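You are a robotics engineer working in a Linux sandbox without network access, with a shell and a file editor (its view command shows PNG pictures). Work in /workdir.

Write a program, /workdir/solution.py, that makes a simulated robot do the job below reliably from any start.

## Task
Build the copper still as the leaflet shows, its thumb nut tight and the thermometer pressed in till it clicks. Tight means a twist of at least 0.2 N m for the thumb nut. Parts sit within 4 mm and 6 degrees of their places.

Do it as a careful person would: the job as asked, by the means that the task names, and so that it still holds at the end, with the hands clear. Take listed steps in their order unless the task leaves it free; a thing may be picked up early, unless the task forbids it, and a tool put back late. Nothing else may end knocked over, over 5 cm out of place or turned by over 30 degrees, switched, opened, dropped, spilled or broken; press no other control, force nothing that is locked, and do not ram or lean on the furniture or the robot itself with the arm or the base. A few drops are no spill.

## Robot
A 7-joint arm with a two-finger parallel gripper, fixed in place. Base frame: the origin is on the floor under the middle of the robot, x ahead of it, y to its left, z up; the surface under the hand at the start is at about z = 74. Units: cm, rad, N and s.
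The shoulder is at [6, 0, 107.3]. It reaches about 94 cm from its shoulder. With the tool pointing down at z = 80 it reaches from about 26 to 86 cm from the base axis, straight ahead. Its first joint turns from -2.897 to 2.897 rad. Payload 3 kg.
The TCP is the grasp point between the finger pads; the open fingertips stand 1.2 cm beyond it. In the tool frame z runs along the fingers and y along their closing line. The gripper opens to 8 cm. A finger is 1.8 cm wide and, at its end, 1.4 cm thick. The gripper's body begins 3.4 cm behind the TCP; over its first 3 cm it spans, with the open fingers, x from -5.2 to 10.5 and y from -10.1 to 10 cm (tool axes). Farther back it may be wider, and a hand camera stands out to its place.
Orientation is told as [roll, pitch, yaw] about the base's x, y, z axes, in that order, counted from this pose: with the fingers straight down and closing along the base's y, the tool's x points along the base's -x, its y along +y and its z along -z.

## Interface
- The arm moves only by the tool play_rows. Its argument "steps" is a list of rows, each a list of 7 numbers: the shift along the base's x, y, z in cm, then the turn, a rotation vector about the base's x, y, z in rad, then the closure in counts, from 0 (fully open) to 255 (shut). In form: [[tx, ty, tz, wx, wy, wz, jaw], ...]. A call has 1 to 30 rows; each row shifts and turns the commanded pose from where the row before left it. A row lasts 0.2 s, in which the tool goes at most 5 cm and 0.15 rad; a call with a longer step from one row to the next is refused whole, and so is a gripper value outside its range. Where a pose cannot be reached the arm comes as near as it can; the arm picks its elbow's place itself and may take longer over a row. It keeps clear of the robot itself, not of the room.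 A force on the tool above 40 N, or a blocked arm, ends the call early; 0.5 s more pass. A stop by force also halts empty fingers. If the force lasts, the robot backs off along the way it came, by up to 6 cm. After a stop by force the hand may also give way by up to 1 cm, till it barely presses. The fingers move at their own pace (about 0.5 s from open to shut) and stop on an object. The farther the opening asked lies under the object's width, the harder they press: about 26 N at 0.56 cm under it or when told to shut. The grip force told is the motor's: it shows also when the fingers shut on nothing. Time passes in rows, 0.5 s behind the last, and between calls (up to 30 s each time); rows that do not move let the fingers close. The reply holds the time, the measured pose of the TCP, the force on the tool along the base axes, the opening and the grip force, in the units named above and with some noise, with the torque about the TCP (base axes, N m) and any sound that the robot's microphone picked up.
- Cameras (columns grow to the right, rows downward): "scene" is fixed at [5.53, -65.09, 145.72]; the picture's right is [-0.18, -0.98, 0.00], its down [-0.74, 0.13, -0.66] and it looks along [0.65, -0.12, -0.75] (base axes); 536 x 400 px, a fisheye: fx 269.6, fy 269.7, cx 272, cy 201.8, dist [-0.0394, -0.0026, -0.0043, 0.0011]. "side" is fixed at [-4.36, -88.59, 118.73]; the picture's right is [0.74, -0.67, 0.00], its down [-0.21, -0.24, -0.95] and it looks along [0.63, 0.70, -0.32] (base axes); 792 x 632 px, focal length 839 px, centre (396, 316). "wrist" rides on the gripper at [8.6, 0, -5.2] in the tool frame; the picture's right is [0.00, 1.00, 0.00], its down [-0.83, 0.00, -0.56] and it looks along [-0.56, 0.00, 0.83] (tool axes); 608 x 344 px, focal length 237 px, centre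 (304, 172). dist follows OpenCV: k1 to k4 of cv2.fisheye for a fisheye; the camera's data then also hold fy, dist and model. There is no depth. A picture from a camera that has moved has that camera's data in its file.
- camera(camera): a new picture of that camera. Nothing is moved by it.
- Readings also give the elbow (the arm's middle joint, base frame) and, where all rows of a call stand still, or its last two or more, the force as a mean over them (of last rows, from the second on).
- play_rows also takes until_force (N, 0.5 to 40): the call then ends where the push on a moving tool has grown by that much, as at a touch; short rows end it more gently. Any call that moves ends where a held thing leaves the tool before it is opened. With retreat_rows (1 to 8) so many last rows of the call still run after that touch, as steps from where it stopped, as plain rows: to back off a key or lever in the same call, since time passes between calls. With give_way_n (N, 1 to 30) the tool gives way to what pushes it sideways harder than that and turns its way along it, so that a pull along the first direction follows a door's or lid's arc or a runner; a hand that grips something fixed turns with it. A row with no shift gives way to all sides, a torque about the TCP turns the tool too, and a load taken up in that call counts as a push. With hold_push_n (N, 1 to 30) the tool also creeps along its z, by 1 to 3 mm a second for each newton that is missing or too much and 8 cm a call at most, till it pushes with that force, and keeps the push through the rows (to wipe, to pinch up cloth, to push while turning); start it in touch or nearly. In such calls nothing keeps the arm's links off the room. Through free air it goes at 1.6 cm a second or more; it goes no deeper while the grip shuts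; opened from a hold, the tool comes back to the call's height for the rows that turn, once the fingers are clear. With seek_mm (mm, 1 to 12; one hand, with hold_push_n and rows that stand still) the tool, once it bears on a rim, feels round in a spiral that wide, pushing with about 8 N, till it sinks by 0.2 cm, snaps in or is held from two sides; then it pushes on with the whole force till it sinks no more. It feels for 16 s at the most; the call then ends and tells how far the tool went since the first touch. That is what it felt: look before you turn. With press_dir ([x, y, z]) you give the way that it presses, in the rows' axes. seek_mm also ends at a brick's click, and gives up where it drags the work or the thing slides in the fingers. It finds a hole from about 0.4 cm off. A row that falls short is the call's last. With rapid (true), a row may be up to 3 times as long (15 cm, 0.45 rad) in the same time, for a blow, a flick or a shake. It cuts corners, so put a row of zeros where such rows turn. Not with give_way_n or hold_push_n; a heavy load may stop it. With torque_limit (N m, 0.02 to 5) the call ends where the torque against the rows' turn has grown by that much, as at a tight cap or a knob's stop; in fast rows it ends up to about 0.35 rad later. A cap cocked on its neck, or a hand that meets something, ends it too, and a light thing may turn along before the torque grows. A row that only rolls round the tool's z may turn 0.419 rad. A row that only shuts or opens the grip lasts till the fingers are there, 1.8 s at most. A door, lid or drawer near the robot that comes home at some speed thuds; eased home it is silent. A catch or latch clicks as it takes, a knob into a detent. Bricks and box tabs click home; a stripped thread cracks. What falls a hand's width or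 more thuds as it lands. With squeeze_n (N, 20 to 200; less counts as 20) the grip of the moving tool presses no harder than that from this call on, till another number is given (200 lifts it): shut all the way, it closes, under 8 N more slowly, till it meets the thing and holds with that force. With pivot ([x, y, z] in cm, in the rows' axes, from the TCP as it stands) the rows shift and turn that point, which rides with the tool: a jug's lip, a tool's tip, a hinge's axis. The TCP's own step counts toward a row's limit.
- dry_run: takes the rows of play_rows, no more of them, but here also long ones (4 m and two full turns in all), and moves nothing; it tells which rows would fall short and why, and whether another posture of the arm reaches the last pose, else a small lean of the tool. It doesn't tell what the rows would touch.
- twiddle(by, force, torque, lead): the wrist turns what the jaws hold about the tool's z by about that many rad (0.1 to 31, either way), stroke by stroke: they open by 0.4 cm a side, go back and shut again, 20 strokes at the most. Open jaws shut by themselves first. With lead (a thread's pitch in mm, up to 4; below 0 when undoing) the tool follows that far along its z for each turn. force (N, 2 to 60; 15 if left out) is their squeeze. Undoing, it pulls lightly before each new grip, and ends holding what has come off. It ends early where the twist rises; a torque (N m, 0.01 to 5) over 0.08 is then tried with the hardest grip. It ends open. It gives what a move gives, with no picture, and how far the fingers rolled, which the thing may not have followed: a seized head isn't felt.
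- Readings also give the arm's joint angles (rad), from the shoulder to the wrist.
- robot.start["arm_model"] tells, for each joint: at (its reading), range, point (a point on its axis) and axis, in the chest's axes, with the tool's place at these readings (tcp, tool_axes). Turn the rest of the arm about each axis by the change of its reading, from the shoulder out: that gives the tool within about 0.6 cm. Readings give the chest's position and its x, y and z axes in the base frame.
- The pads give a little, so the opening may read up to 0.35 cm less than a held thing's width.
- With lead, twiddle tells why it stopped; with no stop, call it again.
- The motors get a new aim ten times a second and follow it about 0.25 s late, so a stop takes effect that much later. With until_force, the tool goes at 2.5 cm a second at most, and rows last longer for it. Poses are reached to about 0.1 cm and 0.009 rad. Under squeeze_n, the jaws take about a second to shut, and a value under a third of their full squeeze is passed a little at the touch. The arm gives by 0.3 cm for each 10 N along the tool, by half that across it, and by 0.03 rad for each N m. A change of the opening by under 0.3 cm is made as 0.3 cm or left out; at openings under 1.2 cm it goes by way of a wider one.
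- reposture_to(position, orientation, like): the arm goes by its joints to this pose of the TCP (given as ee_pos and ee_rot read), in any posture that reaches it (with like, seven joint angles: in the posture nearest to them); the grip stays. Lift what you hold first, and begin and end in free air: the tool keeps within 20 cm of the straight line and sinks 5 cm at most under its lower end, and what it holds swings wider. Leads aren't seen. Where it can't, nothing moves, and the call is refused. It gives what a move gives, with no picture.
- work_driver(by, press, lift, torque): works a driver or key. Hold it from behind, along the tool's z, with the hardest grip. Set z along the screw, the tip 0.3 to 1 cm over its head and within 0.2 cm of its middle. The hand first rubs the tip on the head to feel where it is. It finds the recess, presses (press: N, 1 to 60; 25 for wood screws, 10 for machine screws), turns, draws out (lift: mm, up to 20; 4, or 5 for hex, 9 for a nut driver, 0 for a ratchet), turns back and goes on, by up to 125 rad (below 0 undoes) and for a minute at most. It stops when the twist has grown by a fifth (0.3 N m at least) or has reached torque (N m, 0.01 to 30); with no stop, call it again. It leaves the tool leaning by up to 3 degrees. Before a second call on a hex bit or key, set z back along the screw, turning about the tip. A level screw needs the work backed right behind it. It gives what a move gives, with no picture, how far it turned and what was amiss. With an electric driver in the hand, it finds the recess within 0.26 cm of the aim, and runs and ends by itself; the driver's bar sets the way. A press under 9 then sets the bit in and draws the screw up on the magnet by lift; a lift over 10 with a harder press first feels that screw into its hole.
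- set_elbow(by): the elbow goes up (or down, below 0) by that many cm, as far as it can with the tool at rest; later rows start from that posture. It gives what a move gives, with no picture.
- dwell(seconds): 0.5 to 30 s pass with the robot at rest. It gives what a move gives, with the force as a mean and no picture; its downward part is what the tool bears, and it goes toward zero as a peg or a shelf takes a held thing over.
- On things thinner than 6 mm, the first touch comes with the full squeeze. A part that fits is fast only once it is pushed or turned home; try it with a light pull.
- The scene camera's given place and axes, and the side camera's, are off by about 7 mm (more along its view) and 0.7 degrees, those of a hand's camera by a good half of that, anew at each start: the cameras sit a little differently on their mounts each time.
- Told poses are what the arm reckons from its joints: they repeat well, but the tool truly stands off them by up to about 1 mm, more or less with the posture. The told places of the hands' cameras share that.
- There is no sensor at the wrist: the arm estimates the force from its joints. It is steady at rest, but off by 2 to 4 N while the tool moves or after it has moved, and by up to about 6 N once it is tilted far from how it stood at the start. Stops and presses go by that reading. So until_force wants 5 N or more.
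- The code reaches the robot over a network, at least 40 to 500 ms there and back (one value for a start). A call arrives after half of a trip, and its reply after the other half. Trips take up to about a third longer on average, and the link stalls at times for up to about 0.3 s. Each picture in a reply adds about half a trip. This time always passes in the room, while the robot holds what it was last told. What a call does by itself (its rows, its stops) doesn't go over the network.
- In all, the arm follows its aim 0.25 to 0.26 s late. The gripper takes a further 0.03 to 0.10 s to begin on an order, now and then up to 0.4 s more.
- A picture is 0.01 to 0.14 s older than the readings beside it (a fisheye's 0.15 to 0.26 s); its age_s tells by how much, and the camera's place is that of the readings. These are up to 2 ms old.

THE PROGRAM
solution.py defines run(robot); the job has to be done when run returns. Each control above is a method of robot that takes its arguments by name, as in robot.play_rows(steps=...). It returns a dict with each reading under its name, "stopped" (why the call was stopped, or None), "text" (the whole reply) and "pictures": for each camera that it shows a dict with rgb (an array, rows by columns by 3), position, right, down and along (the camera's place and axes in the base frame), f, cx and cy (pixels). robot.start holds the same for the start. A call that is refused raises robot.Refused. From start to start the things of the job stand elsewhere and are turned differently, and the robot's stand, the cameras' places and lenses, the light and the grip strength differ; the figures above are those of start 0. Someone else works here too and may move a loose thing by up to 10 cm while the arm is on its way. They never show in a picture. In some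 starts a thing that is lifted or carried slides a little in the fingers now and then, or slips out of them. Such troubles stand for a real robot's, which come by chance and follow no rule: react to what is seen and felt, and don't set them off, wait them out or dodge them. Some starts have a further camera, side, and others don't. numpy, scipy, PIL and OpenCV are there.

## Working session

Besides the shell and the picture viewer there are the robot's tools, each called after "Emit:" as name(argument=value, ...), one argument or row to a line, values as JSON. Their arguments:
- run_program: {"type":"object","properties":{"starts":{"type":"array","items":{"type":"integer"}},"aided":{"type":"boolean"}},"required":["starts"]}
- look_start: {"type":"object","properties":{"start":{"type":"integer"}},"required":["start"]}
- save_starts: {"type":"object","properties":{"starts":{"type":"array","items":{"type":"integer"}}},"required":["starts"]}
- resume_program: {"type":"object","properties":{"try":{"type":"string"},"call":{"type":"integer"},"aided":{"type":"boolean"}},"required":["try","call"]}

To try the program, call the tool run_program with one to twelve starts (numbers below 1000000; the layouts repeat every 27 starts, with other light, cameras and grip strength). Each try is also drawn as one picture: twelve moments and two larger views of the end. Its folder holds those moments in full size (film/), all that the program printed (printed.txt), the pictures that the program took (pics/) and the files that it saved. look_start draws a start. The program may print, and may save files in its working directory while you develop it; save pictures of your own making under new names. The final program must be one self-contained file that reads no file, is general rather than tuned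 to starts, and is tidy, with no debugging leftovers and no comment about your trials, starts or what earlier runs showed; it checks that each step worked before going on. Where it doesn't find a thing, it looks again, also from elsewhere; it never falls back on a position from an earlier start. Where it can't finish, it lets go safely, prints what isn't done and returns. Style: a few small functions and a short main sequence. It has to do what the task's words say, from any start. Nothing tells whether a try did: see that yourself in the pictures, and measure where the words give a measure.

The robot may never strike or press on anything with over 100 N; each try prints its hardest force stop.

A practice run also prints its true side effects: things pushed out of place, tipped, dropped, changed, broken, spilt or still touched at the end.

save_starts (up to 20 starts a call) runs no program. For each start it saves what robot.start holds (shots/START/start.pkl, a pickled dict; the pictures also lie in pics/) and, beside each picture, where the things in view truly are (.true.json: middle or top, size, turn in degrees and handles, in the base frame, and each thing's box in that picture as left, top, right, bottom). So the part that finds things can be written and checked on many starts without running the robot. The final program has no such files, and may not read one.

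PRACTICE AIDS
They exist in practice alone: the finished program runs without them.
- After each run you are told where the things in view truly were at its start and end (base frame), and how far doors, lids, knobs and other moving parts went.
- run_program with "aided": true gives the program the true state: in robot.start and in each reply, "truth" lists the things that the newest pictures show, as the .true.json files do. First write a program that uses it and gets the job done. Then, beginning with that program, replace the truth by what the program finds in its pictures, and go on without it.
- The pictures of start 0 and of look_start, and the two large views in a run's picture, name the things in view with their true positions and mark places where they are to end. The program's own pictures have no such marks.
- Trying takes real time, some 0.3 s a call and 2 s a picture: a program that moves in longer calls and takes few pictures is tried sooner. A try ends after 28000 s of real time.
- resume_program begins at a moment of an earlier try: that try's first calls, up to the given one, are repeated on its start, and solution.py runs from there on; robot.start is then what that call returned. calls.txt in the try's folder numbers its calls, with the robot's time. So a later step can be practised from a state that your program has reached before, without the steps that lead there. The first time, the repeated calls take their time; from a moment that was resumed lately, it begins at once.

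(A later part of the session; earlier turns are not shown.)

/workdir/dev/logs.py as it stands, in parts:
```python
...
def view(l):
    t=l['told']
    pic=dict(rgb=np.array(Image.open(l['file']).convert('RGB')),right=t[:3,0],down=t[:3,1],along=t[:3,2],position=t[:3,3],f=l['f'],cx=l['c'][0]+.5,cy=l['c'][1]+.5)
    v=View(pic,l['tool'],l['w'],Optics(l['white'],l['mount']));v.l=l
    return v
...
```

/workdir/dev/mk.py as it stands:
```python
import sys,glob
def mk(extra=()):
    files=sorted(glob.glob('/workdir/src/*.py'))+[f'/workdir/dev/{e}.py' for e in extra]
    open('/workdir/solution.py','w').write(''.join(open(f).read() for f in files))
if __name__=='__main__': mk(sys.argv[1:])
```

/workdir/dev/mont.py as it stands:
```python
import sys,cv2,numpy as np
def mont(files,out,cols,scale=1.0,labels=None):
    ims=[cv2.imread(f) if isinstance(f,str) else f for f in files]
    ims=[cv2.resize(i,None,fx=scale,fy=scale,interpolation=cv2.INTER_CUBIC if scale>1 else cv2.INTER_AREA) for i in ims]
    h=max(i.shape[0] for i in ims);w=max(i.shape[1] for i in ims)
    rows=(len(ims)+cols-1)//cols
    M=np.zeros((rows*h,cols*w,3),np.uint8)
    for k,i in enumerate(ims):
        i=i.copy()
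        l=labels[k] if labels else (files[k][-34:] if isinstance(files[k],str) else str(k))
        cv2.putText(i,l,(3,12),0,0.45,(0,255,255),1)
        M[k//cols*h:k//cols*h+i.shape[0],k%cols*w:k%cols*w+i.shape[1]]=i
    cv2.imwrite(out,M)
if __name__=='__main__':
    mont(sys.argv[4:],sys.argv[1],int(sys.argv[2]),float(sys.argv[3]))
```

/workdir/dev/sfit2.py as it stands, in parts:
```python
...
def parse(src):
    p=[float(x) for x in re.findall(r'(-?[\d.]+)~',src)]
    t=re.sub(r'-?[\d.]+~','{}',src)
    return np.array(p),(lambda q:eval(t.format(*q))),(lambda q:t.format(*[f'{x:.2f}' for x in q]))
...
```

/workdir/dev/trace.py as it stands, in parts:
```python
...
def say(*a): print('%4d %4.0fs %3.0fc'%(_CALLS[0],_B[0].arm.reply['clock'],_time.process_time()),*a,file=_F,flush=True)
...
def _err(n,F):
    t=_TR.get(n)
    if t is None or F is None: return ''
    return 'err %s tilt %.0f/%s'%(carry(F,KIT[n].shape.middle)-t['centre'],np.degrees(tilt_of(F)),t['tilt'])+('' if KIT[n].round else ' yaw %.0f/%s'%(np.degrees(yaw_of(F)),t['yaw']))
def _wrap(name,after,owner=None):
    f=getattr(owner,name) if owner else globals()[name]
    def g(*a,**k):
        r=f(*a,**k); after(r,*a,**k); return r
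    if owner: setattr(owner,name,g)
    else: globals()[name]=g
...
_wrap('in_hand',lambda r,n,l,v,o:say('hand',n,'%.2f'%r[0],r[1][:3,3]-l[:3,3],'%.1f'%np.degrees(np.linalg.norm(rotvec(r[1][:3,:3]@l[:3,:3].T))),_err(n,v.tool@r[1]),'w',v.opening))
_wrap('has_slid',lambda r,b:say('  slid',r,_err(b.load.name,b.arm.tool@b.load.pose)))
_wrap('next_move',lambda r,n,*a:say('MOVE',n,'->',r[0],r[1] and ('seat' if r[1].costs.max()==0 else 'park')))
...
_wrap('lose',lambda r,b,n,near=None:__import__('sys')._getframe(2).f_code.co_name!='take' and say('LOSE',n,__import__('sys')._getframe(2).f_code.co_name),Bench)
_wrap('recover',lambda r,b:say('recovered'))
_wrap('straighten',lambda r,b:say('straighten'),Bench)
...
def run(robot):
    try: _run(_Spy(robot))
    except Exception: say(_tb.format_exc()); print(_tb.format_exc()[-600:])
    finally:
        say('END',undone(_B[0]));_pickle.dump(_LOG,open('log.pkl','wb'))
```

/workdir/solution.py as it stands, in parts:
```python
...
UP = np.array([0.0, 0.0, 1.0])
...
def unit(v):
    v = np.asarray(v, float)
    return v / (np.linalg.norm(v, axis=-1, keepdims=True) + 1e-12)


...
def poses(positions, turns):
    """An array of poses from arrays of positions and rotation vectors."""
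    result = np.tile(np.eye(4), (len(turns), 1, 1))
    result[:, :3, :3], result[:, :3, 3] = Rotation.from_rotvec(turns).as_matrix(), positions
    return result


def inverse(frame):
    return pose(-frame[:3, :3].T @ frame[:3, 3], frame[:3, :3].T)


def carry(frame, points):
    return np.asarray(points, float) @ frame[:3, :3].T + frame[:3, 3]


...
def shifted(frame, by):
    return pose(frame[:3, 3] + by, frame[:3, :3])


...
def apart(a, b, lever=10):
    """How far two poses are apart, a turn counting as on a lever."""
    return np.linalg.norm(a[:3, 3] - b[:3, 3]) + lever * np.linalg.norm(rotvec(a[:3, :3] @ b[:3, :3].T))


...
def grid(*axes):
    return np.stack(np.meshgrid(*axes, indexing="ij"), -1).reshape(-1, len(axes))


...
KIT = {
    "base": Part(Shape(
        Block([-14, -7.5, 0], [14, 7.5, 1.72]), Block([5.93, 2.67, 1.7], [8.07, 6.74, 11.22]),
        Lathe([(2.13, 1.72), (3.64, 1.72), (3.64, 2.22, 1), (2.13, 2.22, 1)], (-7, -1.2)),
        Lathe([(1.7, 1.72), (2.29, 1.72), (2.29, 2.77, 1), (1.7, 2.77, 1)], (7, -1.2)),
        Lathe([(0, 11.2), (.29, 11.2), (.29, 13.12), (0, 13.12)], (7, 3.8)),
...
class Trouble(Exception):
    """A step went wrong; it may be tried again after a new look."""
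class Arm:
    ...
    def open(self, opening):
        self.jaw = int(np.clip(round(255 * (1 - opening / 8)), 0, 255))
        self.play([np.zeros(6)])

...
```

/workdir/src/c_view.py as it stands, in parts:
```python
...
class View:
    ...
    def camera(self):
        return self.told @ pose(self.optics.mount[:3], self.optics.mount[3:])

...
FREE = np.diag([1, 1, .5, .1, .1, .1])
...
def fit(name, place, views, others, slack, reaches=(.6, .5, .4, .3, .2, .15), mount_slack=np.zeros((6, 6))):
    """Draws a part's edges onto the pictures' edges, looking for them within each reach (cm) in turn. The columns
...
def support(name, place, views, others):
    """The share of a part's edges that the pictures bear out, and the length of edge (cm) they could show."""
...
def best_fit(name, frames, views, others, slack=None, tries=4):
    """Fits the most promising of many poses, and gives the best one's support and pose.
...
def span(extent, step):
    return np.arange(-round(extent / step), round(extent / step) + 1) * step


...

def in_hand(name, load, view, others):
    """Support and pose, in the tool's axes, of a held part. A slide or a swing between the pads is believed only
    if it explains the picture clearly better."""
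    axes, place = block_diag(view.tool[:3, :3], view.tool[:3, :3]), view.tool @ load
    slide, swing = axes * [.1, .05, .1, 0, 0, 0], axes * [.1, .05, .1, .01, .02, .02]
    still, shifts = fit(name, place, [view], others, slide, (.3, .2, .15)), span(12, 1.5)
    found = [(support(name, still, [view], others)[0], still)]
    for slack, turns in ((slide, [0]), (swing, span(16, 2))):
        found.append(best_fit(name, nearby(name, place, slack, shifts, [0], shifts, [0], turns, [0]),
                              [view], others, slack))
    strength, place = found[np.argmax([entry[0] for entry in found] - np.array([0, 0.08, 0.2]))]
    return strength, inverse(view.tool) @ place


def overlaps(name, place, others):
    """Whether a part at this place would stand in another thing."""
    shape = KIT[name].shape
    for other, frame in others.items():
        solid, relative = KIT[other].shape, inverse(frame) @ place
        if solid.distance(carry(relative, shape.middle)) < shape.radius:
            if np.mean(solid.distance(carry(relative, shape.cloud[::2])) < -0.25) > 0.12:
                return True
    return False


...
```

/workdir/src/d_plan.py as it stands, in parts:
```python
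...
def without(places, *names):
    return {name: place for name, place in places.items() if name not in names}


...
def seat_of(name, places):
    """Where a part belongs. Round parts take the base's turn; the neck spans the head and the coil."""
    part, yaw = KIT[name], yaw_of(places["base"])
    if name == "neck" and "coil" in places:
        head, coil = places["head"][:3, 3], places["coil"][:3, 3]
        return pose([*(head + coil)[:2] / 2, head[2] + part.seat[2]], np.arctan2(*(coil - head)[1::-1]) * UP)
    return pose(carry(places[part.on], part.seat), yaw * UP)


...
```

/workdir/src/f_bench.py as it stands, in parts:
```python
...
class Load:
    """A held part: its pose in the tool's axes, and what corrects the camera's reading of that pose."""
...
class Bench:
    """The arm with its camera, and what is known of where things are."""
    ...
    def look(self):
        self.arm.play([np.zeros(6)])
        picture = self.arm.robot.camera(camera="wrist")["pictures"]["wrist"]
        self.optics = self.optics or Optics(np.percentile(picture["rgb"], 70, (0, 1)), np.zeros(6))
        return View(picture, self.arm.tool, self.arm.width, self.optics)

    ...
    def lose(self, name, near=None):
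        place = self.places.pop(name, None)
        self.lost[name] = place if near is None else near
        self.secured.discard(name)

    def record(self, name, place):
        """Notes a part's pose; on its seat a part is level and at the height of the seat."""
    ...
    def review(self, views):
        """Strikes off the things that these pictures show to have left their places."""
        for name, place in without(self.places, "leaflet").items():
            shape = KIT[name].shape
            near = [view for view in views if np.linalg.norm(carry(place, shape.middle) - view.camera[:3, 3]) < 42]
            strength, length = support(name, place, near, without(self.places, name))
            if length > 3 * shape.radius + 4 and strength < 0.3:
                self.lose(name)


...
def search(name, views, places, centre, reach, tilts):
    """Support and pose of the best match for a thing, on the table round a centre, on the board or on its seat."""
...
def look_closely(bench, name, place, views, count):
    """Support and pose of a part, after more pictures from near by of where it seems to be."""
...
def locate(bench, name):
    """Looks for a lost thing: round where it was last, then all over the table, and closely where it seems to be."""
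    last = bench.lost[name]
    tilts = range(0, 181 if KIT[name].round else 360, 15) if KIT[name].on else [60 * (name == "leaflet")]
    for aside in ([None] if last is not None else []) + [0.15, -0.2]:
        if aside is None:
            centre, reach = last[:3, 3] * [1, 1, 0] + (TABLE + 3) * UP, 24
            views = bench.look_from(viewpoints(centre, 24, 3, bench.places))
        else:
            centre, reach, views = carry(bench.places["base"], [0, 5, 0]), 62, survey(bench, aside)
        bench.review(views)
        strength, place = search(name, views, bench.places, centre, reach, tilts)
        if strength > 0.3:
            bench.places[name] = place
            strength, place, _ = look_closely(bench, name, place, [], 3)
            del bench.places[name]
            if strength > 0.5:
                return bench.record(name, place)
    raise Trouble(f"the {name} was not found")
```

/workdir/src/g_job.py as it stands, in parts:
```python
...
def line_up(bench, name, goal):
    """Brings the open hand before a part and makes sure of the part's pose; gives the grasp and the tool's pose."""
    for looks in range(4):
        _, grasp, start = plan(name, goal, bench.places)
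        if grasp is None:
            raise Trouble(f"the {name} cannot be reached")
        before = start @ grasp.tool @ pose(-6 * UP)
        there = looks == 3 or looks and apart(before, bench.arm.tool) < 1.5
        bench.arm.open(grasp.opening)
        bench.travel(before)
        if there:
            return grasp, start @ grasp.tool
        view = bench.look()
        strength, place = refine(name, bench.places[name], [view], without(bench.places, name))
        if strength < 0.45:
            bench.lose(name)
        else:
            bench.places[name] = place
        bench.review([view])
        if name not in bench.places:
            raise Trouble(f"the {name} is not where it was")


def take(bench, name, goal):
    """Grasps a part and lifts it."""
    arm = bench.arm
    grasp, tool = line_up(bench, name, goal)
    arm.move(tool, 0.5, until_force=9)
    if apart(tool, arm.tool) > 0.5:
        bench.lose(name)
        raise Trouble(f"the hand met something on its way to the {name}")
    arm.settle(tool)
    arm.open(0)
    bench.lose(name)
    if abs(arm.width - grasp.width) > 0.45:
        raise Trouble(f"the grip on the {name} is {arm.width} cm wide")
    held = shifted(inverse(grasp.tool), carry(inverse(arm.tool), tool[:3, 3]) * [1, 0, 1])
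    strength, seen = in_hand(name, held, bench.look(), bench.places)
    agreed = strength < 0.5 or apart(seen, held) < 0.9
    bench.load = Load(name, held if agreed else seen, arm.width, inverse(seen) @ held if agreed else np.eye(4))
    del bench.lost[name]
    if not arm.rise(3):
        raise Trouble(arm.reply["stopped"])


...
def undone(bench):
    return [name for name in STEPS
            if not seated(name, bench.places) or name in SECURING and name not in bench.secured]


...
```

View /tmp/m.png

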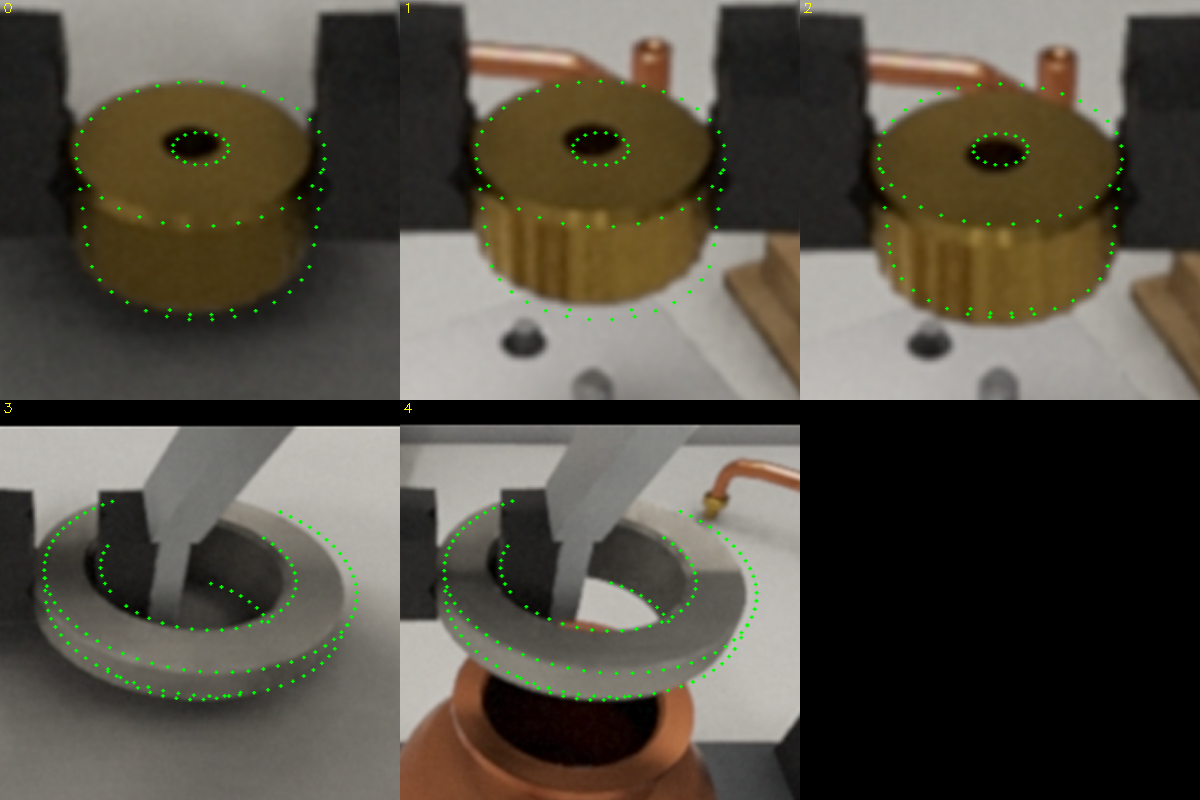

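```bash
cd /workdir && python - <<'EOF'
import re
def sub(fn,a,b):
    s=open(fn).read(); assert s.count(a)==1,(fn,a,s.count(a)); open(fn,'w').write(s.replace(a,b))
s=open('src/c_view.py').read()
i=s.index('def in_hand');j=s.index('def overlaps')
s=s[:i]+'''def in_hand(name, load, view, others):
    """Support and pose, in the tool's axes, of a held part. A slide down between the pads, or a swing, is believed
    only if it explains the picture clearly better."""
    place, hinge, tcp = view.tool @ load, view.tool[:3, 1], view.tool[:3, 3]
    down = unit(hinge * hinge[2] - UP)
    axes = block_diag(*[np.c_[np.cross(hinge, down), hinge, down]] * 2)
    still = fit(name, place, [view], others, axes * [.02, .02, .02, 0, 0, 0], (.2, .15))
    found = [(support(name, still, [view], others)[0], still)]
    for turns, slack in (([0], [.02, .02, .1, 0, 0, 0]), (span(0.9, 0.04), [.05, .02, .1, 0, .02, 0])):
        changes = grid(np.arange(0, 1.6, 0.1), turns)
        frames = poses(tcp + changes[:, :1] * down, changes[:, 1:] * hinge) @ shifted(place, -tcp)
        found.append(best_fit(name, frames, [view], others, axes * slack))
    strength, place = found[np.argmax([entry[0] for entry in found] - np.array([0, 0.08, 0.2]))]
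    return strength, inverse(view.tool) @ place


'''+s[j:]
open('src/c_view.py','w').write(s)
sub('src/g_job.py','''    strength, seen = in_hand(name, held, bench.look(), bench.places)
    agreed = strength < 0.5 or apart(seen, held) < 0.9
    bench.load = Load(name, held if agreed else seen, arm.width, inverse(seen) @ held if agreed else np.eye(4))
    del bench.lost[name]
''','''    seen = fit(name, arm.tool @ held, [bench.look()], bench.places, np.diag([.3, .3, .3, 0, 0, 0]), (.4, .3, .2, .15))
    bench.load = Load(name, held, arm.width, inverse(seen) @ arm.tool @ held)
    del bench.lost[name]
''')
sub('src/f_bench.py','''        """Strikes off the things that these pictures show to have left their places."""
        for name, place in without(self.places, "leaflet").items():
            shape = KIT[name].shape
            near = [view for view in views if np.linalg.norm(carry(place, shape.middle) - view.camera[:3, 3]) < 42]
            strength, length = support(name, place, near, without(self.places, name))
            if length > 3 * shape.radius + 4 and strength < 0.3:
                self.lose(name)
''','''        """Notes, as to be looked for, the things that these pictures do not show at their places."""
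        for name, place in without(self.places, "leaflet").items():
            shape, others = KIT[name].shape, without(self.places, name)
            near = [view for view in views if np.linalg.norm(carry(place, shape.middle) - view.camera[:3, 3]) < 42]
            strength, length = support(name, place, near, others)
            if length > 4 * shape.radius + 4 and strength < 0.3:
                if support(name, fit(name, place, near, others, FREE / 3), near, others)[0] < 0.4:
                    self.lost[name] = place
''')
sub('src/f_bench.py','''    """Looks for a lost thing: round where it was last, then all over the table, and closely where it seems to be."""
    last = bench.lost[name]
''','''    """Looks for a lost thing: where it was last, round there, all over the table, and closely where it seems to be."""
    last = bench.lost[name]
    if name in bench.places:
        strength, place, _ = look_closely(bench, name, last, [], 2)
        if strength > 0.5:
            return bench.record(name, place if KIT[name].on else last)
        if name != "base":
            bench.lose(name)
''')
sub('src/f_bench.py','''        strength, place = search(name, views, bench.places, centre, reach, tilts)
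        if strength > 0.3:
            bench.places[name] = place
            strength, place, _ = look_closely(bench, name, place, [], 3)
            del bench.places[name]
            if strength > 0.5:
                return bench.record(name, place)
''','''        strength, place = search(name, views, without(bench.places, name), centre, reach, tilts)
        if strength > 0.3:
            known, bench.places = bench.places, {**bench.places, name: place}
            try:
                strength, place, _ = look_closely(bench, name, place, [], 3)
            finally:
                bench.places = known
            if strength > 0.57:
                return bench.record(name, place)
''')
sub('src/g_job.py','''        bench.review([view])
        if name not in bench.places:
            raise Trouble(f"the {name} is not where it was")
''','''        doubted = set(bench.lost) - {name}
        bench.review([view])
        if set(bench.lost) - doubted:
            raise Trouble("not everything is where it was")
''')
sub('src/d_plan.py','''    if name == "neck" and "coil" in places:''','''    if name == "neck" and "coil" in places and "head" in places:''')
s=open('dev/trace.py').read()
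s=s.replace("""        say('END',undone(_B[0]));_pickle.dump(_LOG,open('log.pkl','wb'))""","""        _pickle.dump(_LOG,open('log.pkl','wb'));say('END',undone(_B[0]))""")
s=s.replace("_wrap('recover'","""_rv=Bench.review
def _review(b,views):
    a=set(b.lost);_rv(b,views)
    for n in set(b.lost)-a: say('DOUBT',n,_err(n,b.places[n]))
Bench.review=_review
_wrap('recover'""")
s=s.replace("_wrap('has_slid'","""def _load(r,l,*a): say('held',l.name,'corr',l.correction[:3,3],_err(l.name,_B[0].arm.tool@l.pose),'w',l.width)
_wrap('__init__',_load,Load)
_wrap('has_slid'""")
open('dev/trace.py','w').write(s)
EOF
python dev/mk.py truth trace; python -c "import ast;ast.parse(open('/workdir/solution.py').read())"
```

```text
(no output)
```

Emit:
run_program(
  starts=[13,4,1,7],
  aided=true,
)

```text
start 13: the program ran to its end; ended at 2252 s after 1193 calls; force stops 10, the hardest at 63 N; side effects: st coil is still touched; picture: runs/017_start13/film.png
truly, at the start (base frame, cm): spirit burner middle [59.7, 23.3, 75.7], turned 130.0 degrees; stove ring middle [71.8, 7.2, 76.5], turned -75.0 degrees; boiler pot middle [63.0, 33.5, 77.7], turned -85.0 degrees; seal ring middle [35.8, 28.6, 74.7], turned 8.0 degrees; herb column middle [35.2, 19.4, 77.0], turned -169.0 degrees; lavender basket middle [50.5, 49.6, 77.1], turned -60.0 degrees; onion head middle [66.1, 47.0, 77.9], turned 121.0 degrees; receiver bottle middle [39.2, -13.6, 77.9], turned 107.0 degrees; cooler bracket middle [56.4, -30.3, 76.4], turned -98.0 degrees; cooler jacket middle [43.1, -34.7, 79.9], turned 176.0 degrees; cooling coil middle [42.4, -22.3, 80.6], turned -65.0 degrees; swan neck middle [79.9, -10.4, 76.7], turned 52.0 degrees; thumb nut middle [69.1, -41.7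, 74.8], turned 166.0 degrees; thermometer middle [55.2, -22.0, 77.7], turned -98.0 degrees; still base middle [51.5, 5.0, 80.6], turned -90.0 degrees; parts board middle [59.7, -24.2, 75.7], turned -98.0 degrees
truly, at the end (base frame, cm): spirit burner middle [50.3, 12.1, 77.5], turned 41.0 degrees; stove ring middle [50.3, 12.2, 78.3], turned -89.0 degrees; boiler pot middle [50.3, 12.3, 83.9], turned -101.0 degrees; seal ring middle [50.2, 12.3, 87.6], turned -55.0 degrees; herb column middle [50.2, 12.4, 90.1], turned -170.0 degrees; lavender basket middle [50.3, 12.5, 91.8], turned -95.0 degrees; onion head middle [50.3, 12.4, 95.8], turned 90.0 degrees; receiver bottle middle [50.3, -2.0, 79.7], turned -163.0 degrees; cooler bracket middle [53.1, -1.9, 85.7], turned -90.0 degrees; cooler jacket middle [50.3, -1.9, 89.8], turned -168.0 degrees; cooling coil middle [50.5, 0.9, 110.1], turned -38.0 degrees; swan neck middle [79.9, -10.4, 76.7], turned 52.0 degrees; thumb nut middle [55.4, -2.0, 86.9], turned 142.0 degrees; thermometer middle [55.2, -22.0, 77.7], turned -98.0 degrees; still base middle [51.6, 5.0, 80.6], turned -90.0 degrees
truly, parts that move: dial turns from 0 (shut) to 355 (open) degrees: 0 at the start, 0 to 0 on the way, 0 at the end
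While trying to fit the burner: not everything is where it was
While trying to find the burner: the burner was not found
While trying to fit the burner: not everything is where it was
While trying to find the burner: the burner was not found
While trying to fit the burner: stopped in row 27: the held thing left the tool; the commanded pose is now the measured one
While trying to fit the head: stopped in row 3: the held thing left the tool; the commanded pose is now the measured one
While trying to find the coil: stopped in row 23: the force on the tool passed its limit at 40 N (the readings are from after the stop); the commanded pose is now the measured one
While trying to find the coil: stopped in row 20: the force on the tool passed its limit at 58 N (the readings are from after the stop); the commanded pose is now the measured one
While trying to find the coil: stopped in row 7: the force on the tool passed its limit at 60 N (the readings are from after the stop); the commanded pose is now the measured one
While trying to find the coil: stopped in row 6: the force on the tool passed its limit at 63 N (the readings are from after the stop); the commanded pose is now the measured one
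While trying to find the coil: stopped in row 6: the force on the tool passed its limit at 58 N (the readings are from after the stop); the commanded pose is now the measured one
While trying to find the coil: stopped in row 5: the force on the tool passed its limit at 40 N (the readings are from after the stop); the commanded pose is now the measured one
While trying to find the coil: stopped in row 6: the force on the tool passed its limit at 48 N (the readings are from after the stop); the commanded pose is now the measured one
While trying to find the coil: stopped in row 5: the force on the tool passed its limit at 40 N (the readings are from after the stop); the commanded pose is now the measured one
While trying to find the coil: stopped in row 6: the force on the tool passed its limit at 54 N (the readings are from after the stop); the commanded pose is now the measured one
While trying to find the coil: stopped in row 5: the force on the tool passed its limit at 40 N (the readings are from after the stop); the commanded pose is now the measured one
Not done: coil, neck, thermometer

start 4: the program ran to its end; ended at 928 s after 432 calls; force stops 0; side effects: none; picture: runs/017_start4/film.png
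truly, at the start (base frame, cm): spirit burner middle [36.0, 20.2, 75.7], turned -30.0 degrees; stove ring middle [63.6, 30.4, 76.5], turned -17.0 degrees; boiler pot middle [73.0, 14.6, 77.7], turned 176.0 degrees; seal ring middle [40.9, 10.8, 74.7], turned 156.0 degrees; herb column middle [77.1, 31.5, 77.0], turned -128.0 degrees; lavender basket middle [67.7, 49.2, 77.1], turned -16.0 degrees; onion head middle [56.0, 43.8, 77.9], turned 62.0 degrees; receiver bottle middle [54.3, -21.8, 77.9], turned -72.0 degrees; cooler bracket middle [71.9, -31.9, 76.4], turned -97.0 degrees; cooler jacket middle [47.1, -22.7, 79.9], turned -70.0 degrees; cooling coil middle [53.8, -37.8, 80.6], turned -11.0 degrees; swan neck middle [77.5, -5.0, 76.7], turned -147.0 degrees; thumb nut middle [62.1, -30.7, 74.8], turned 168.0 degrees; thermometer middle [70.5, -23.6, 77.7], turned -97.0 degrees
truly, at the end (base frame, cm): spirit burner middle [55.2, 7.0, 77.5], turned -76.0 degrees; stove ring middle [55.3, 7.0, 78.3], turned -61.0 degrees; boiler pot middle [55.4, 7.1, 83.9], turned 180.0 degrees; seal ring middle [55.4, 7.2, 87.6], turned 155.0 degrees; herb column middle [55.4, 7.2, 90.1], turned -128.0 degrees; lavender basket middle [55.3, 7.3, 91.8], turned -76.0 degrees; onion head middle [55.5, 7.2, 95.8], turned 30.0 degrees; receiver bottle middle [55.2, -7.0, 79.7], turned 168.0 degrees; cooler bracket middle [71.9, -31.9, 76.4], turned -97.0 degrees; cooler jacket middle [47.1, -22.7, 79.9], turned -70.0 degrees; cooling coil middle [53.8, -37.8, 80.6], turned -11.0 degrees; swan neck middle [77.5, -5.0, 76.7], turned -147.0 degrees; thumb nut middle [62.1, -30.7, 74.8], turned 168.0 degrees; thermometer middle [70.5, -23.6, 77.7], turned -97.0 degrees;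 still base middle [56.5, 0.0, 80.6], turned -90.0 degrees
truly, parts that move: dial turns from 0 (shut) to 355 (open) degrees: 0 at the start, 0 to 0 on the way, 0 at the end
While trying to fit the bracket: the bracket cannot be reached
While trying to fit the bracket: the bracket cannot be reached
While trying to fit the bracket: the bracket cannot be reached
While trying to fit the bracket: the bracket cannot be reached
While trying to fit the bracket: the bracket cannot be reached
While trying to fit the bracket: the bracket cannot be reached
While trying to fit the bracket: the bracket cannot be reached
While trying to fit the bracket: the bracket cannot be reached
While trying to fit the bracket: the bracket cannot be reached
While trying to fit the bracket: the bracket cannot be reached
Not done: bracket, nut, jacket, coil, neck, thermometer

start 1: the program ran to its end; ended at 160 s after 93 calls; force stops 13, the hardest at 74 N; side effects: none; picture: runs/017_start1/film.png
truly, at the start (base frame, cm): spirit burner middle [63.3, 41.0, 75.7], turned 102.0 degrees; stove ring middle [88.9, -3.5, 76.5], turned -82.0 degrees; boiler pot middle [72.3, 20.4, 77.7], turned -12.0 degrees; seal ring middle [47.1, 14.1, 74.7], turned 75.0 degrees; herb column middle [71.1, 35.2, 77.0], turned -122.0 degrees; lavender basket middle [84.6, 7.7, 77.1], turned 111.0 degrees; onion head middle [84.7, 38.3, 77.9], turned 38.0 degrees; receiver bottle middle [81.1, -12.5, 77.9], turned -22.0 degrees; cooler bracket middle [67.2, -43.3, 76.4], turned -98.0 degrees; cooler jacket middle [54.3, -25.3, 79.9], turned 102.0 degrees; cooling coil middle [79.4, -3.1, 80.6], turned 3.0 degrees; swan neck middle [86.5, -25.8, 76.7], turned -22.0 degrees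; thumb nut middle [54.7, -2.6, 74.8], turned -117.0 degrees; thermometer middle [65.9, -35.0, 77.7], turned -98.0 degrees
truly, at the end (base frame, cm): spirit burner middle [69.8, 44.6, 75.7], turned 101.0 degrees; stove ring middle [88.9, -3.5, 76.5], turned -82.0 degrees; boiler pot middle [72.3, 20.4, 77.7], turned -12.0 degrees; seal ring middle [47.1, 14.1, 74.7], turned 75.0 degrees; herb column middle [71.1, 35.2, 77.0], turned -122.0 degrees; lavender basket middle [84.6, 7.7, 77.1], turned 111.0 degrees; onion head middle [84.7, 38.3, 77.9], turned 38.0 degrees; receiver bottle middle [81.1, -12.5, 77.9], turned -22.0 degrees; cooler bracket middle [67.2, -43.3, 76.4], turned -98.0 degrees; cooler jacket middle [54.3, -25.3, 79.9], turned 102.0 degrees; cooling coil middle [79.4, -3.1, 80.6], turned 3.0 degrees; swan neck middle [86.5, -25.8, 76.7], turned -22.0 degrees; thumb nut middle [54.7, -2.6, 74.8], turned -117.0 degrees; thermometer middle [65.9, -35.0, 77.7], turned -98.0 degrees
truly, parts that move: dial turns from 0 (shut) to 355 (open) degrees: 0 at the start, 0 to 0 on the way, 0 at the end
While trying to fit the burner: not everything is where it was
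While trying to find the burner: stopped in row 6: the force on the tool passed its limit at 40 N (the readings are from after the stop); the commanded pose is now the measured one
While trying to find the burner: stopped in row 3: the force on the tool passed its limit at 57 N (the readings are from after the stop); the commanded pose is now the measured one
While trying to find the burner: stopped in row 2: the force on the tool passed its limit at 58 N (the readings are from after the stop); the commanded pose is now the measured one
While trying to find the burner: stopped in row 3: the force on the tool passed its limit at 47 N (the readings are from after the stop); the commanded pose is now the measured one
While trying to find the burner: stopped in row 2: the force on the tool passed its limit at 74 N (the readings are from after the stop); the commanded pose is now the measured one
While trying to find the burner: stopped in row 2: the force on the tool passed its limit at 68 N (the readings are from after the stop); the commanded pose is now the measured one
While trying to find the burner: there is no free way
While trying to find the burner: there is no free way
While trying to find the burner: there is no free way
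While trying to find the burner: there is no free way
Not done: burner, stove, pot, seal, column, basket, head, bottle, bracket, nut, jacket, coil, neck, thermometer

start 7: the program ran to its end; ended at 1237 s after 726 calls; force stops 0; side effects: none; picture: runs/017_start7/film.png
truly, at the start (base frame, cm): spirit burner middle [83.1, 7.7, 75.7], turned -3.0 degrees; stove ring middle [78.6, -9.2, 76.5], turned -5.0 degrees; boiler pot middle [76.0, 22.9, 77.7], turned -114.0 degrees; seal ring middle [48.9, 27.0, 74.7], turned -46.0 degrees; herb column middle [39.6, 0.5, 77.0], turned -10.0 degrees; lavender basket middle [80.4, 40.5, 77.1], turned -115.0 degrees; onion head middle [71.3, 40.3, 77.9], turned -6.0 degrees; receiver bottle middle [46.9, -28.2, 77.9], turned -137.0 degrees; cooler bracket middle [67.3, -43.9, 76.4], turned -92.0 degrees; cooler jacket middle [84.7, -38.6, 79.9], turned -69.0 degrees; cooling coil middle [78.6, -20.7, 80.6], turned 53.0 degrees; swan neck middle [57.6, -37.2, 76.7], turned -85.0 degrees; thumb nut middle [42.8, -20.7, 74.8], turned 154.0 degrees; thermometer middle [65.2, -35.7, 77.7], turned -92.0 degrees; still base middle [61.5, -5.0, 80.6], turned -90.0 degrees; parts board middle [69.9, -37.4, 75.7], turned -92.0 degrees
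truly, at the end (base frame, cm): spirit burner middle [60.2, 1.9, 77.5], turned -3.0 degrees; stove ring middle [60.4, 2.0, 78.3], turned -20.0 degrees; boiler pot middle [60.4, 2.0, 83.9], turned -134.0 degrees; seal ring middle [60.4, 2.1, 87.6], turned -76.0 degrees; herb column middle [60.4, 2.2, 90.1], turned -10.0 degrees; lavender basket middle [60.3, 2.1, 91.8], turned -145.0 degrees; onion head middle [60.3, 2.1, 95.8], turned -37.0 degrees; receiver bottle middle [60.4, -12.0, 79.7], turned 118.0 degrees; cooler bracket middle [63.1, -12.0, 85.7], turned -90.0 degrees; cooler jacket middle [60.2, -12.0, 89.8], turned -40.0 degrees; cooling coil middle [60.2, -11.9, 93.2], turned 38.0 degrees; swan neck middle [60.3, -4.9, 101.1], turned -90.0 degrees; thumb nut middle [65.3, -12.0, 86.9], turned 148.0 degrees; thermometer middle [60.3, 2.1, 104.1], turned -44.0 degrees; still base middle [61.5, -5.0, 80.6], turned -90.0 degrees
truly, parts that move: dial turns from 0 (shut) to 355 (open) degrees: 0 at the start, 0 to 0 on the way, 0 at the end
While trying to fit the pot: not everything is where it was
The still is built.
```

```bash
cd /workdir; sed -n '19,60p' runs/017_start1/trace.txt | cut -c1-200; echo; sed -n '19,75p' runs/017_start13/trace.txt | cut -c1-170;
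```

```text
  45   71s  69c MOVE burner -> burner seat
  52  111s  70c refine burner 0.00 False 
  52  111s  70c LOSE burner line_up
  52  111s  70c TROUBLE not everything is where it was
  55  115s  70c recovered
  56  115s  70c   [ play_rows stopped in row 6: the force on the tool passed its limit at 40 N (the  None [57.18, 47.21, 101.16] ]
  56  117s  70c TROUBLE stopped in row 6: the force on the tool passed its limit at 40 N (the readings are from after the stop); the c
  59  121s  70c recovered
  60  121s  70c   [ play_rows stopped in row 3: the force on the tool passed its limit at 57 N (the  None [57.06, 47.73, 107.92] ]
  60  122s  70c TROUBLE stopped in row 3: the force on the tool passed its limit at 57 N (the readings are from after the stop); the c
  63  124s  70c   [ play_rows stopped in row 4: the force on the tool passed its limit at 40 N (the  None [56.47, 47.49, 115.13] ]
  63  126s  70c recovered
  64  126s  70c   [ play_rows stopped in row 2: the force on the tool passed its limit at 58 N (the  None [56.62, 47.4, 114.66] ]
  64  127s  70c TROUBLE stopped in row 2: the force on the tool passed its limit at 58 N (the readings are from after the stop); the c
  67  129s  70c   [ play_rows stopped in row 3: the force on the tool passed its limit at 47 N (the  None [56.03, 47.13, 119.19] ]
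  67  130s  70c recovered
  68  130s  71c   [ play_rows stopped in row 3: the force on the tool passed its limit at 47 N (the  None [56.36, 47.65, 118.18] ]
  68  131s  71c TROUBLE stopped in row 3: the force on the tool passed its limit at 47 N (the readings are from after the stop); the c
  71  133s  71c   [ play_rows stopped in row 3: the force on the tool passed its limit at 40 N (the  None [55.71, 47.41, 121.66] ]
  71  134s  71c recovered
  72  134s  71c   [ play_rows stopped in row 2: the force on the tool passed its limit at 74 N (the  None [55.96, 47.6, 121.18] ]
  72  136s  71c TROUBLE stopped in row 2: the force on the tool passed its limit at 74 N (the readings are from after the stop); the c
  75  138s  71c   [ play_rows stopped in row 3: the force on the tool passed its limit at 40 N (the  None [55.32, 47.49, 124.66] ]
  75  139s  71c recovered
  76  139s  71c   [ play_rows stopped in row 2: the force on the tool passed its limit at 68 N (the  None [55.61, 47.7, 124.07] ]
  76  140s  71c TROUBLE stopped in row 2: the force on the tool passed its limit at 68 N (the readings are from after the stop); the c
  78  141s  71c   [ play_rows stopped in row 3: the force on the tool passed its limit at 46 N (the  None [55.11, 47.52, 126.56] ]
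  79  144s  71c recovered
  79  144s  71c TROUBLE there is no free way
  82  146s  71c recovered
  82  146s  71c TROUBLE there is no free way
  85  149s  71c recovered
  85  149s  71c TROUBLE there is no free way
  86  149s  71c   [ play_rows stopped in row 1: the force on the tool passed its limit at 59 N (the  None [57.88, 48.45, 132.52] ]
  87  151s  71c   [ play_rows stopped in row 2: the force on the tool passed its limit at 64 N (the  None [58.92, 48.95, 133.39] ]
  88  152s  71c recovered
  88  152s  71c TROUBLE there is no free way
  91  156s  71c recovered
  93  160s  71c straighten
  93  160s  71c END ['burner', 'stove', 'pot', 'seal', 'column', 'basket', 'head', 'bottle', 'bracket', 'nut', 'jacket', 'coil', 'neck', 'thermometer']

  45   70s  63c MOVE burner -> burner seat
  48  105s  64c straighten
  54  114s  64c refine burner 0.00 False 
  54  114s  64c LOSE burner line_up
  54  114s  64c TROUBLE not everything is where it was
  57  118s  64c recovered
  67  138s  66c search burner 0.51 [67.45 20.33 76.52] 133
  78  166s  68c close burner 0.56 3 (array([68.13, 20.71, 76.24]), 149) err [ 0.59  0.08 -1.05] tilt 149/0 seat [17.91  8.63  0.44]
  93  197s  70c straighten
  99  206s  72c search burner 0.73 [67.73 20.2  76.17] 134
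 109  229s  74c close burner 0.56 3 (array([68.11, 19.96, 75.97]), 132) err [ 0.16  0.52 -0.98] tilt 132/0 seat [17.89  7.88  0.17]
 125  262s  75c straighten
 131  271s  77c search burner 0.71 [67.48 20.3  76.3 ] 132
 141  295s  78c close burner 0.51 3 (array([68.13, 20.69, 76.18]), 146) err [ 0.66  0.16 -1.05] tilt 146/0 seat [17.91  8.61  0.38]
 141  295s  78c TROUBLE the burner was not found
 144  299s  78c recovered
 156  330s  80c search burner 0.55 [67.73 21.64 76.16] 121
 167  358s  82c close burner 0.59 3 (array([67.97, 21.61, 75.86]), 121) err [ 0.22 -0.5  -0.79] tilt 121/0 seat [17.75  9.53  0.06]
 167  358s  85c MOVE burner -> burner park
 174  381s  86c refine burner 0.66 [-0.03 -0.    0.  ] err [ 0.25 -0.48 -0.79] tilt 121/0
 178  386s  87c grasp burner [-0.97  0.    1.19] lean 104 [ 0.31 65.91 76.09 -1.36 -0.    0.29] dq [ 0.09  0.01 -0.1  -0.01  0.14  0.02 -0.08]
 185  394s  87c held burner corr [0.01 0.02 0.06] err [ 0.24 -0.48 -0.79] tilt 121/0 w 3.81
 192  404s  88c hand burner 0.60 [-0. -0. -0.] 0.0 err [ 0.71  0.41 -0.34] tilt 90/31 w 3.81
 192  404s  88c   slid False err [ 0.74  0.46 -0.35] tilt 90/31
 196  410s  88c   down True [ 0.08 -0.06  0.07] [-0.3, 0.0, 0.8]
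 206  426s  89c close burner 0.57 3 (array([45.14, 35.08, 75.96]), 97) err [-0.    0.12  0.03] tilt 97/0 seat [-5.07 23.    0.16]
 206  426s  93c MOVE burner -> burner park
 214  446s  95c refine burner 0.44 [1.01 0.74 0.  ] err [1.07 0.76 0.03] tilt 97/0
 214  446s  95c LOSE burner line_up
 214  446s  95c TROUBLE not everything is where it was
 217  450s  95c recovered
 229  480s  97c search burner 0.58 [47.52 36.59 76.38] 130
 239  508s  98c close burner 0.52 3 (array([47.19, 36.62, 76.08]), 130) err [-0.61 -0.24 -0.82] tilt 130/0 seat [-3.03 24.53  0.28]
 253  531s  99c straighten
 259  540s 101c search burner 0.69 [45.99 35.26 76.5 ] 135
 268  561s 103c close burner 0.53 3 (array([46.03, 35.26, 76.25]), 131) err [ 0.14  0.37 -0.67] tilt 131/0 seat [-4.18 23.18  0.45]
 283  588s 104c straighten
 289  597s 106c search burner 0.79 [46.94 35.2  75.95] 119
 298  620s 107c straighten
 301  627s 108c close burner 0.55 3 (array([47.08, 35.3 , 75.87]), 122) err [-0.43  0.49 -0.8 ] tilt 122/0 seat [-3.13 23.21  0.07]
 301  627s 108c TROUBLE the burner was not found
 304  631s 108c recovered
 315  656s 110c search burner 0.65 [46.98 36.38 76.41] 150
 325  684s 112c close burner 0.81 3 (array([46.67, 36.13, 76.34]), 172) err [-0.2   0.02 -1.2 ] tilt 172/0 seat [-3.55 24.05  0.54]
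 325  684s 115c MOVE burner -> burner park
 332  698s 116c refine burner 0.78 [-0.06 -0.11  0.  ] err [-0.26 -0.11 -1.2 ] tilt 172/0
 336  703s 118c grasp burner [-0.79  0.    0.2 ] lean 128 [ 0.74 53.93 76.23  2.03  0.08  0.78] dq [-0.05  0.01  0.05 -0.02 -0.19  0.03  0.09]
 343  712s 118c held burner corr [ 0.03 -0.1  -0.1 ] err [-0.15 -0.01 -1.2 ] tilt 172/1 w 3.84
 345  713s 118c   [ play_rows stopped in row 27: the held thing left the tool; the commanded pose is None [46.45, 35.22, 79.25] ]
 345  719s 118c TROUBLE stopped in row 27: the held thing left the tool; the commanded pose is now the measured one
 345  719s 118c LOSE burner recover
 348  723s 118c recovered
 358  744s 120c search burner 0.54 [46.18 39.77 76.91] 135
 368  772s 121c close burner 0.53 3 (array([46.26, 39.84, 76.61]), 135) err [ 0.07 -0.01 -0.41] tilt 135/0 seat [-3.96 27.75  0.81]
 382  796s 122c straighten
 388  805s 124c search burner 0.84 [47.2  37.86 75.95] 119
 397  827s 126c close burner 0.61 3 (array([47.35, 37.92, 75.85]), 120) err [-0.18  0.56 -0.79] tilt 120/0 seat [-2.87 25.83  0.05]
```

View /workdir/runs/017_start1/film.png

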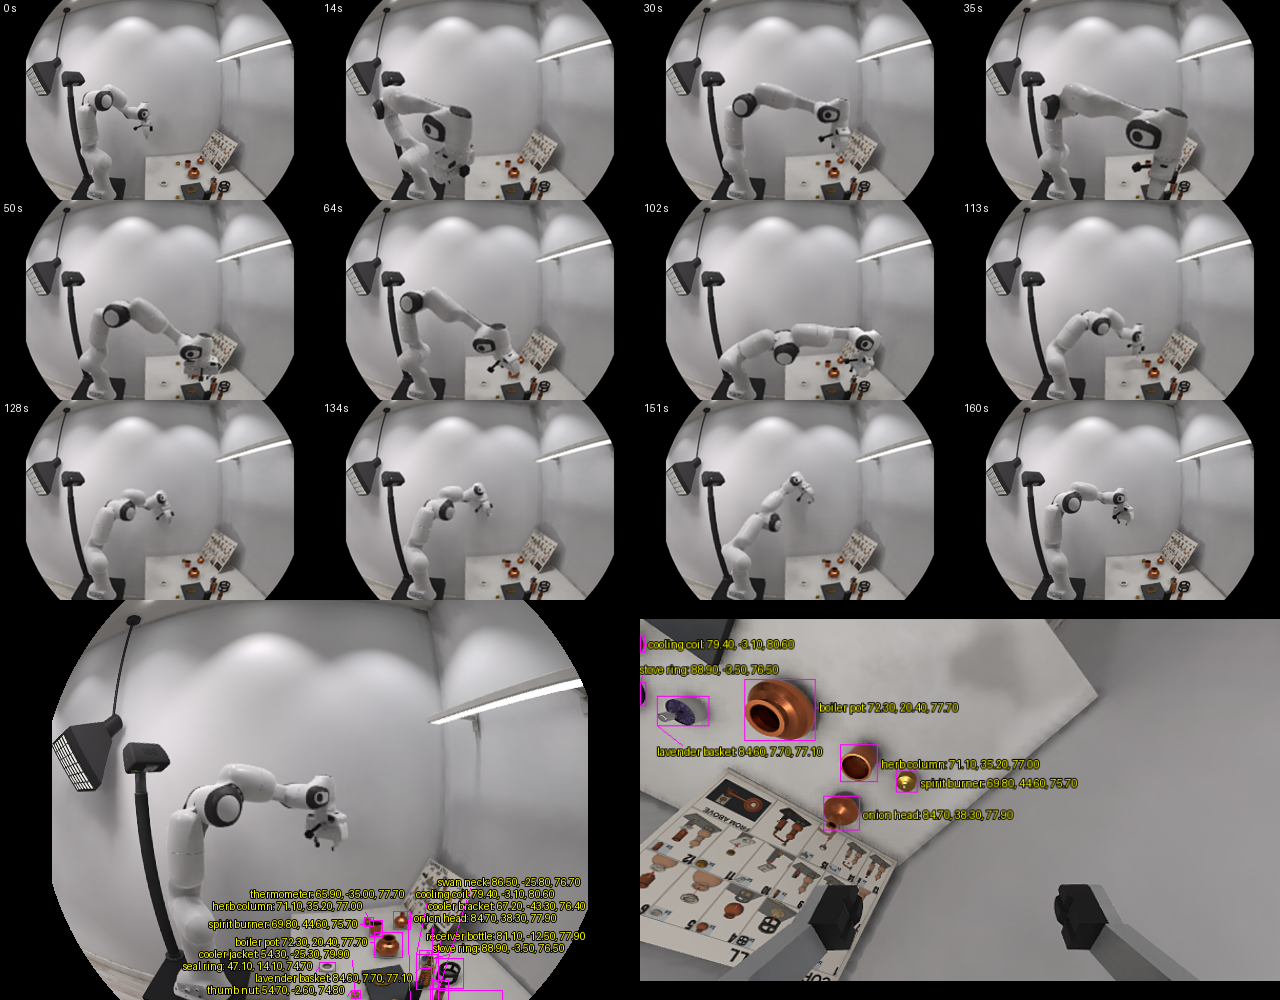

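```bash
cd /workdir && ls shots | tr '\n' ' '; python - <<'EOF'
import sys;sys.path.insert(0,'/workdir/dev')
from mont import *
import glob
fs=[f'shots/{s}/pics/000_scene.png' for s in range(27)]
import os
fs=[f if os.path.exists(f) else (glob.glob(f.replace('pics/000_scene.png','**/*scene.png'),recursive=True) or ['start0/pics/000_scene.png'])[0] for f in fs]
mont(fs[:15],'/tmp/m.png',5,0.62,labels=[str(i) for i in range(15)])
mont(fs[15:],'/tmp/m2.png',5,0.62,labels=[str(i) for i in range(15,27)])
EOF
```

```text
0 1 10 1000 1001 1002 11 12 13 14 15 16 17 18 19 2 20 21 22 23 24 25 26 27 28 29 3 30 31 32 33 4 5 54 55 56 6 7 8 9 
```

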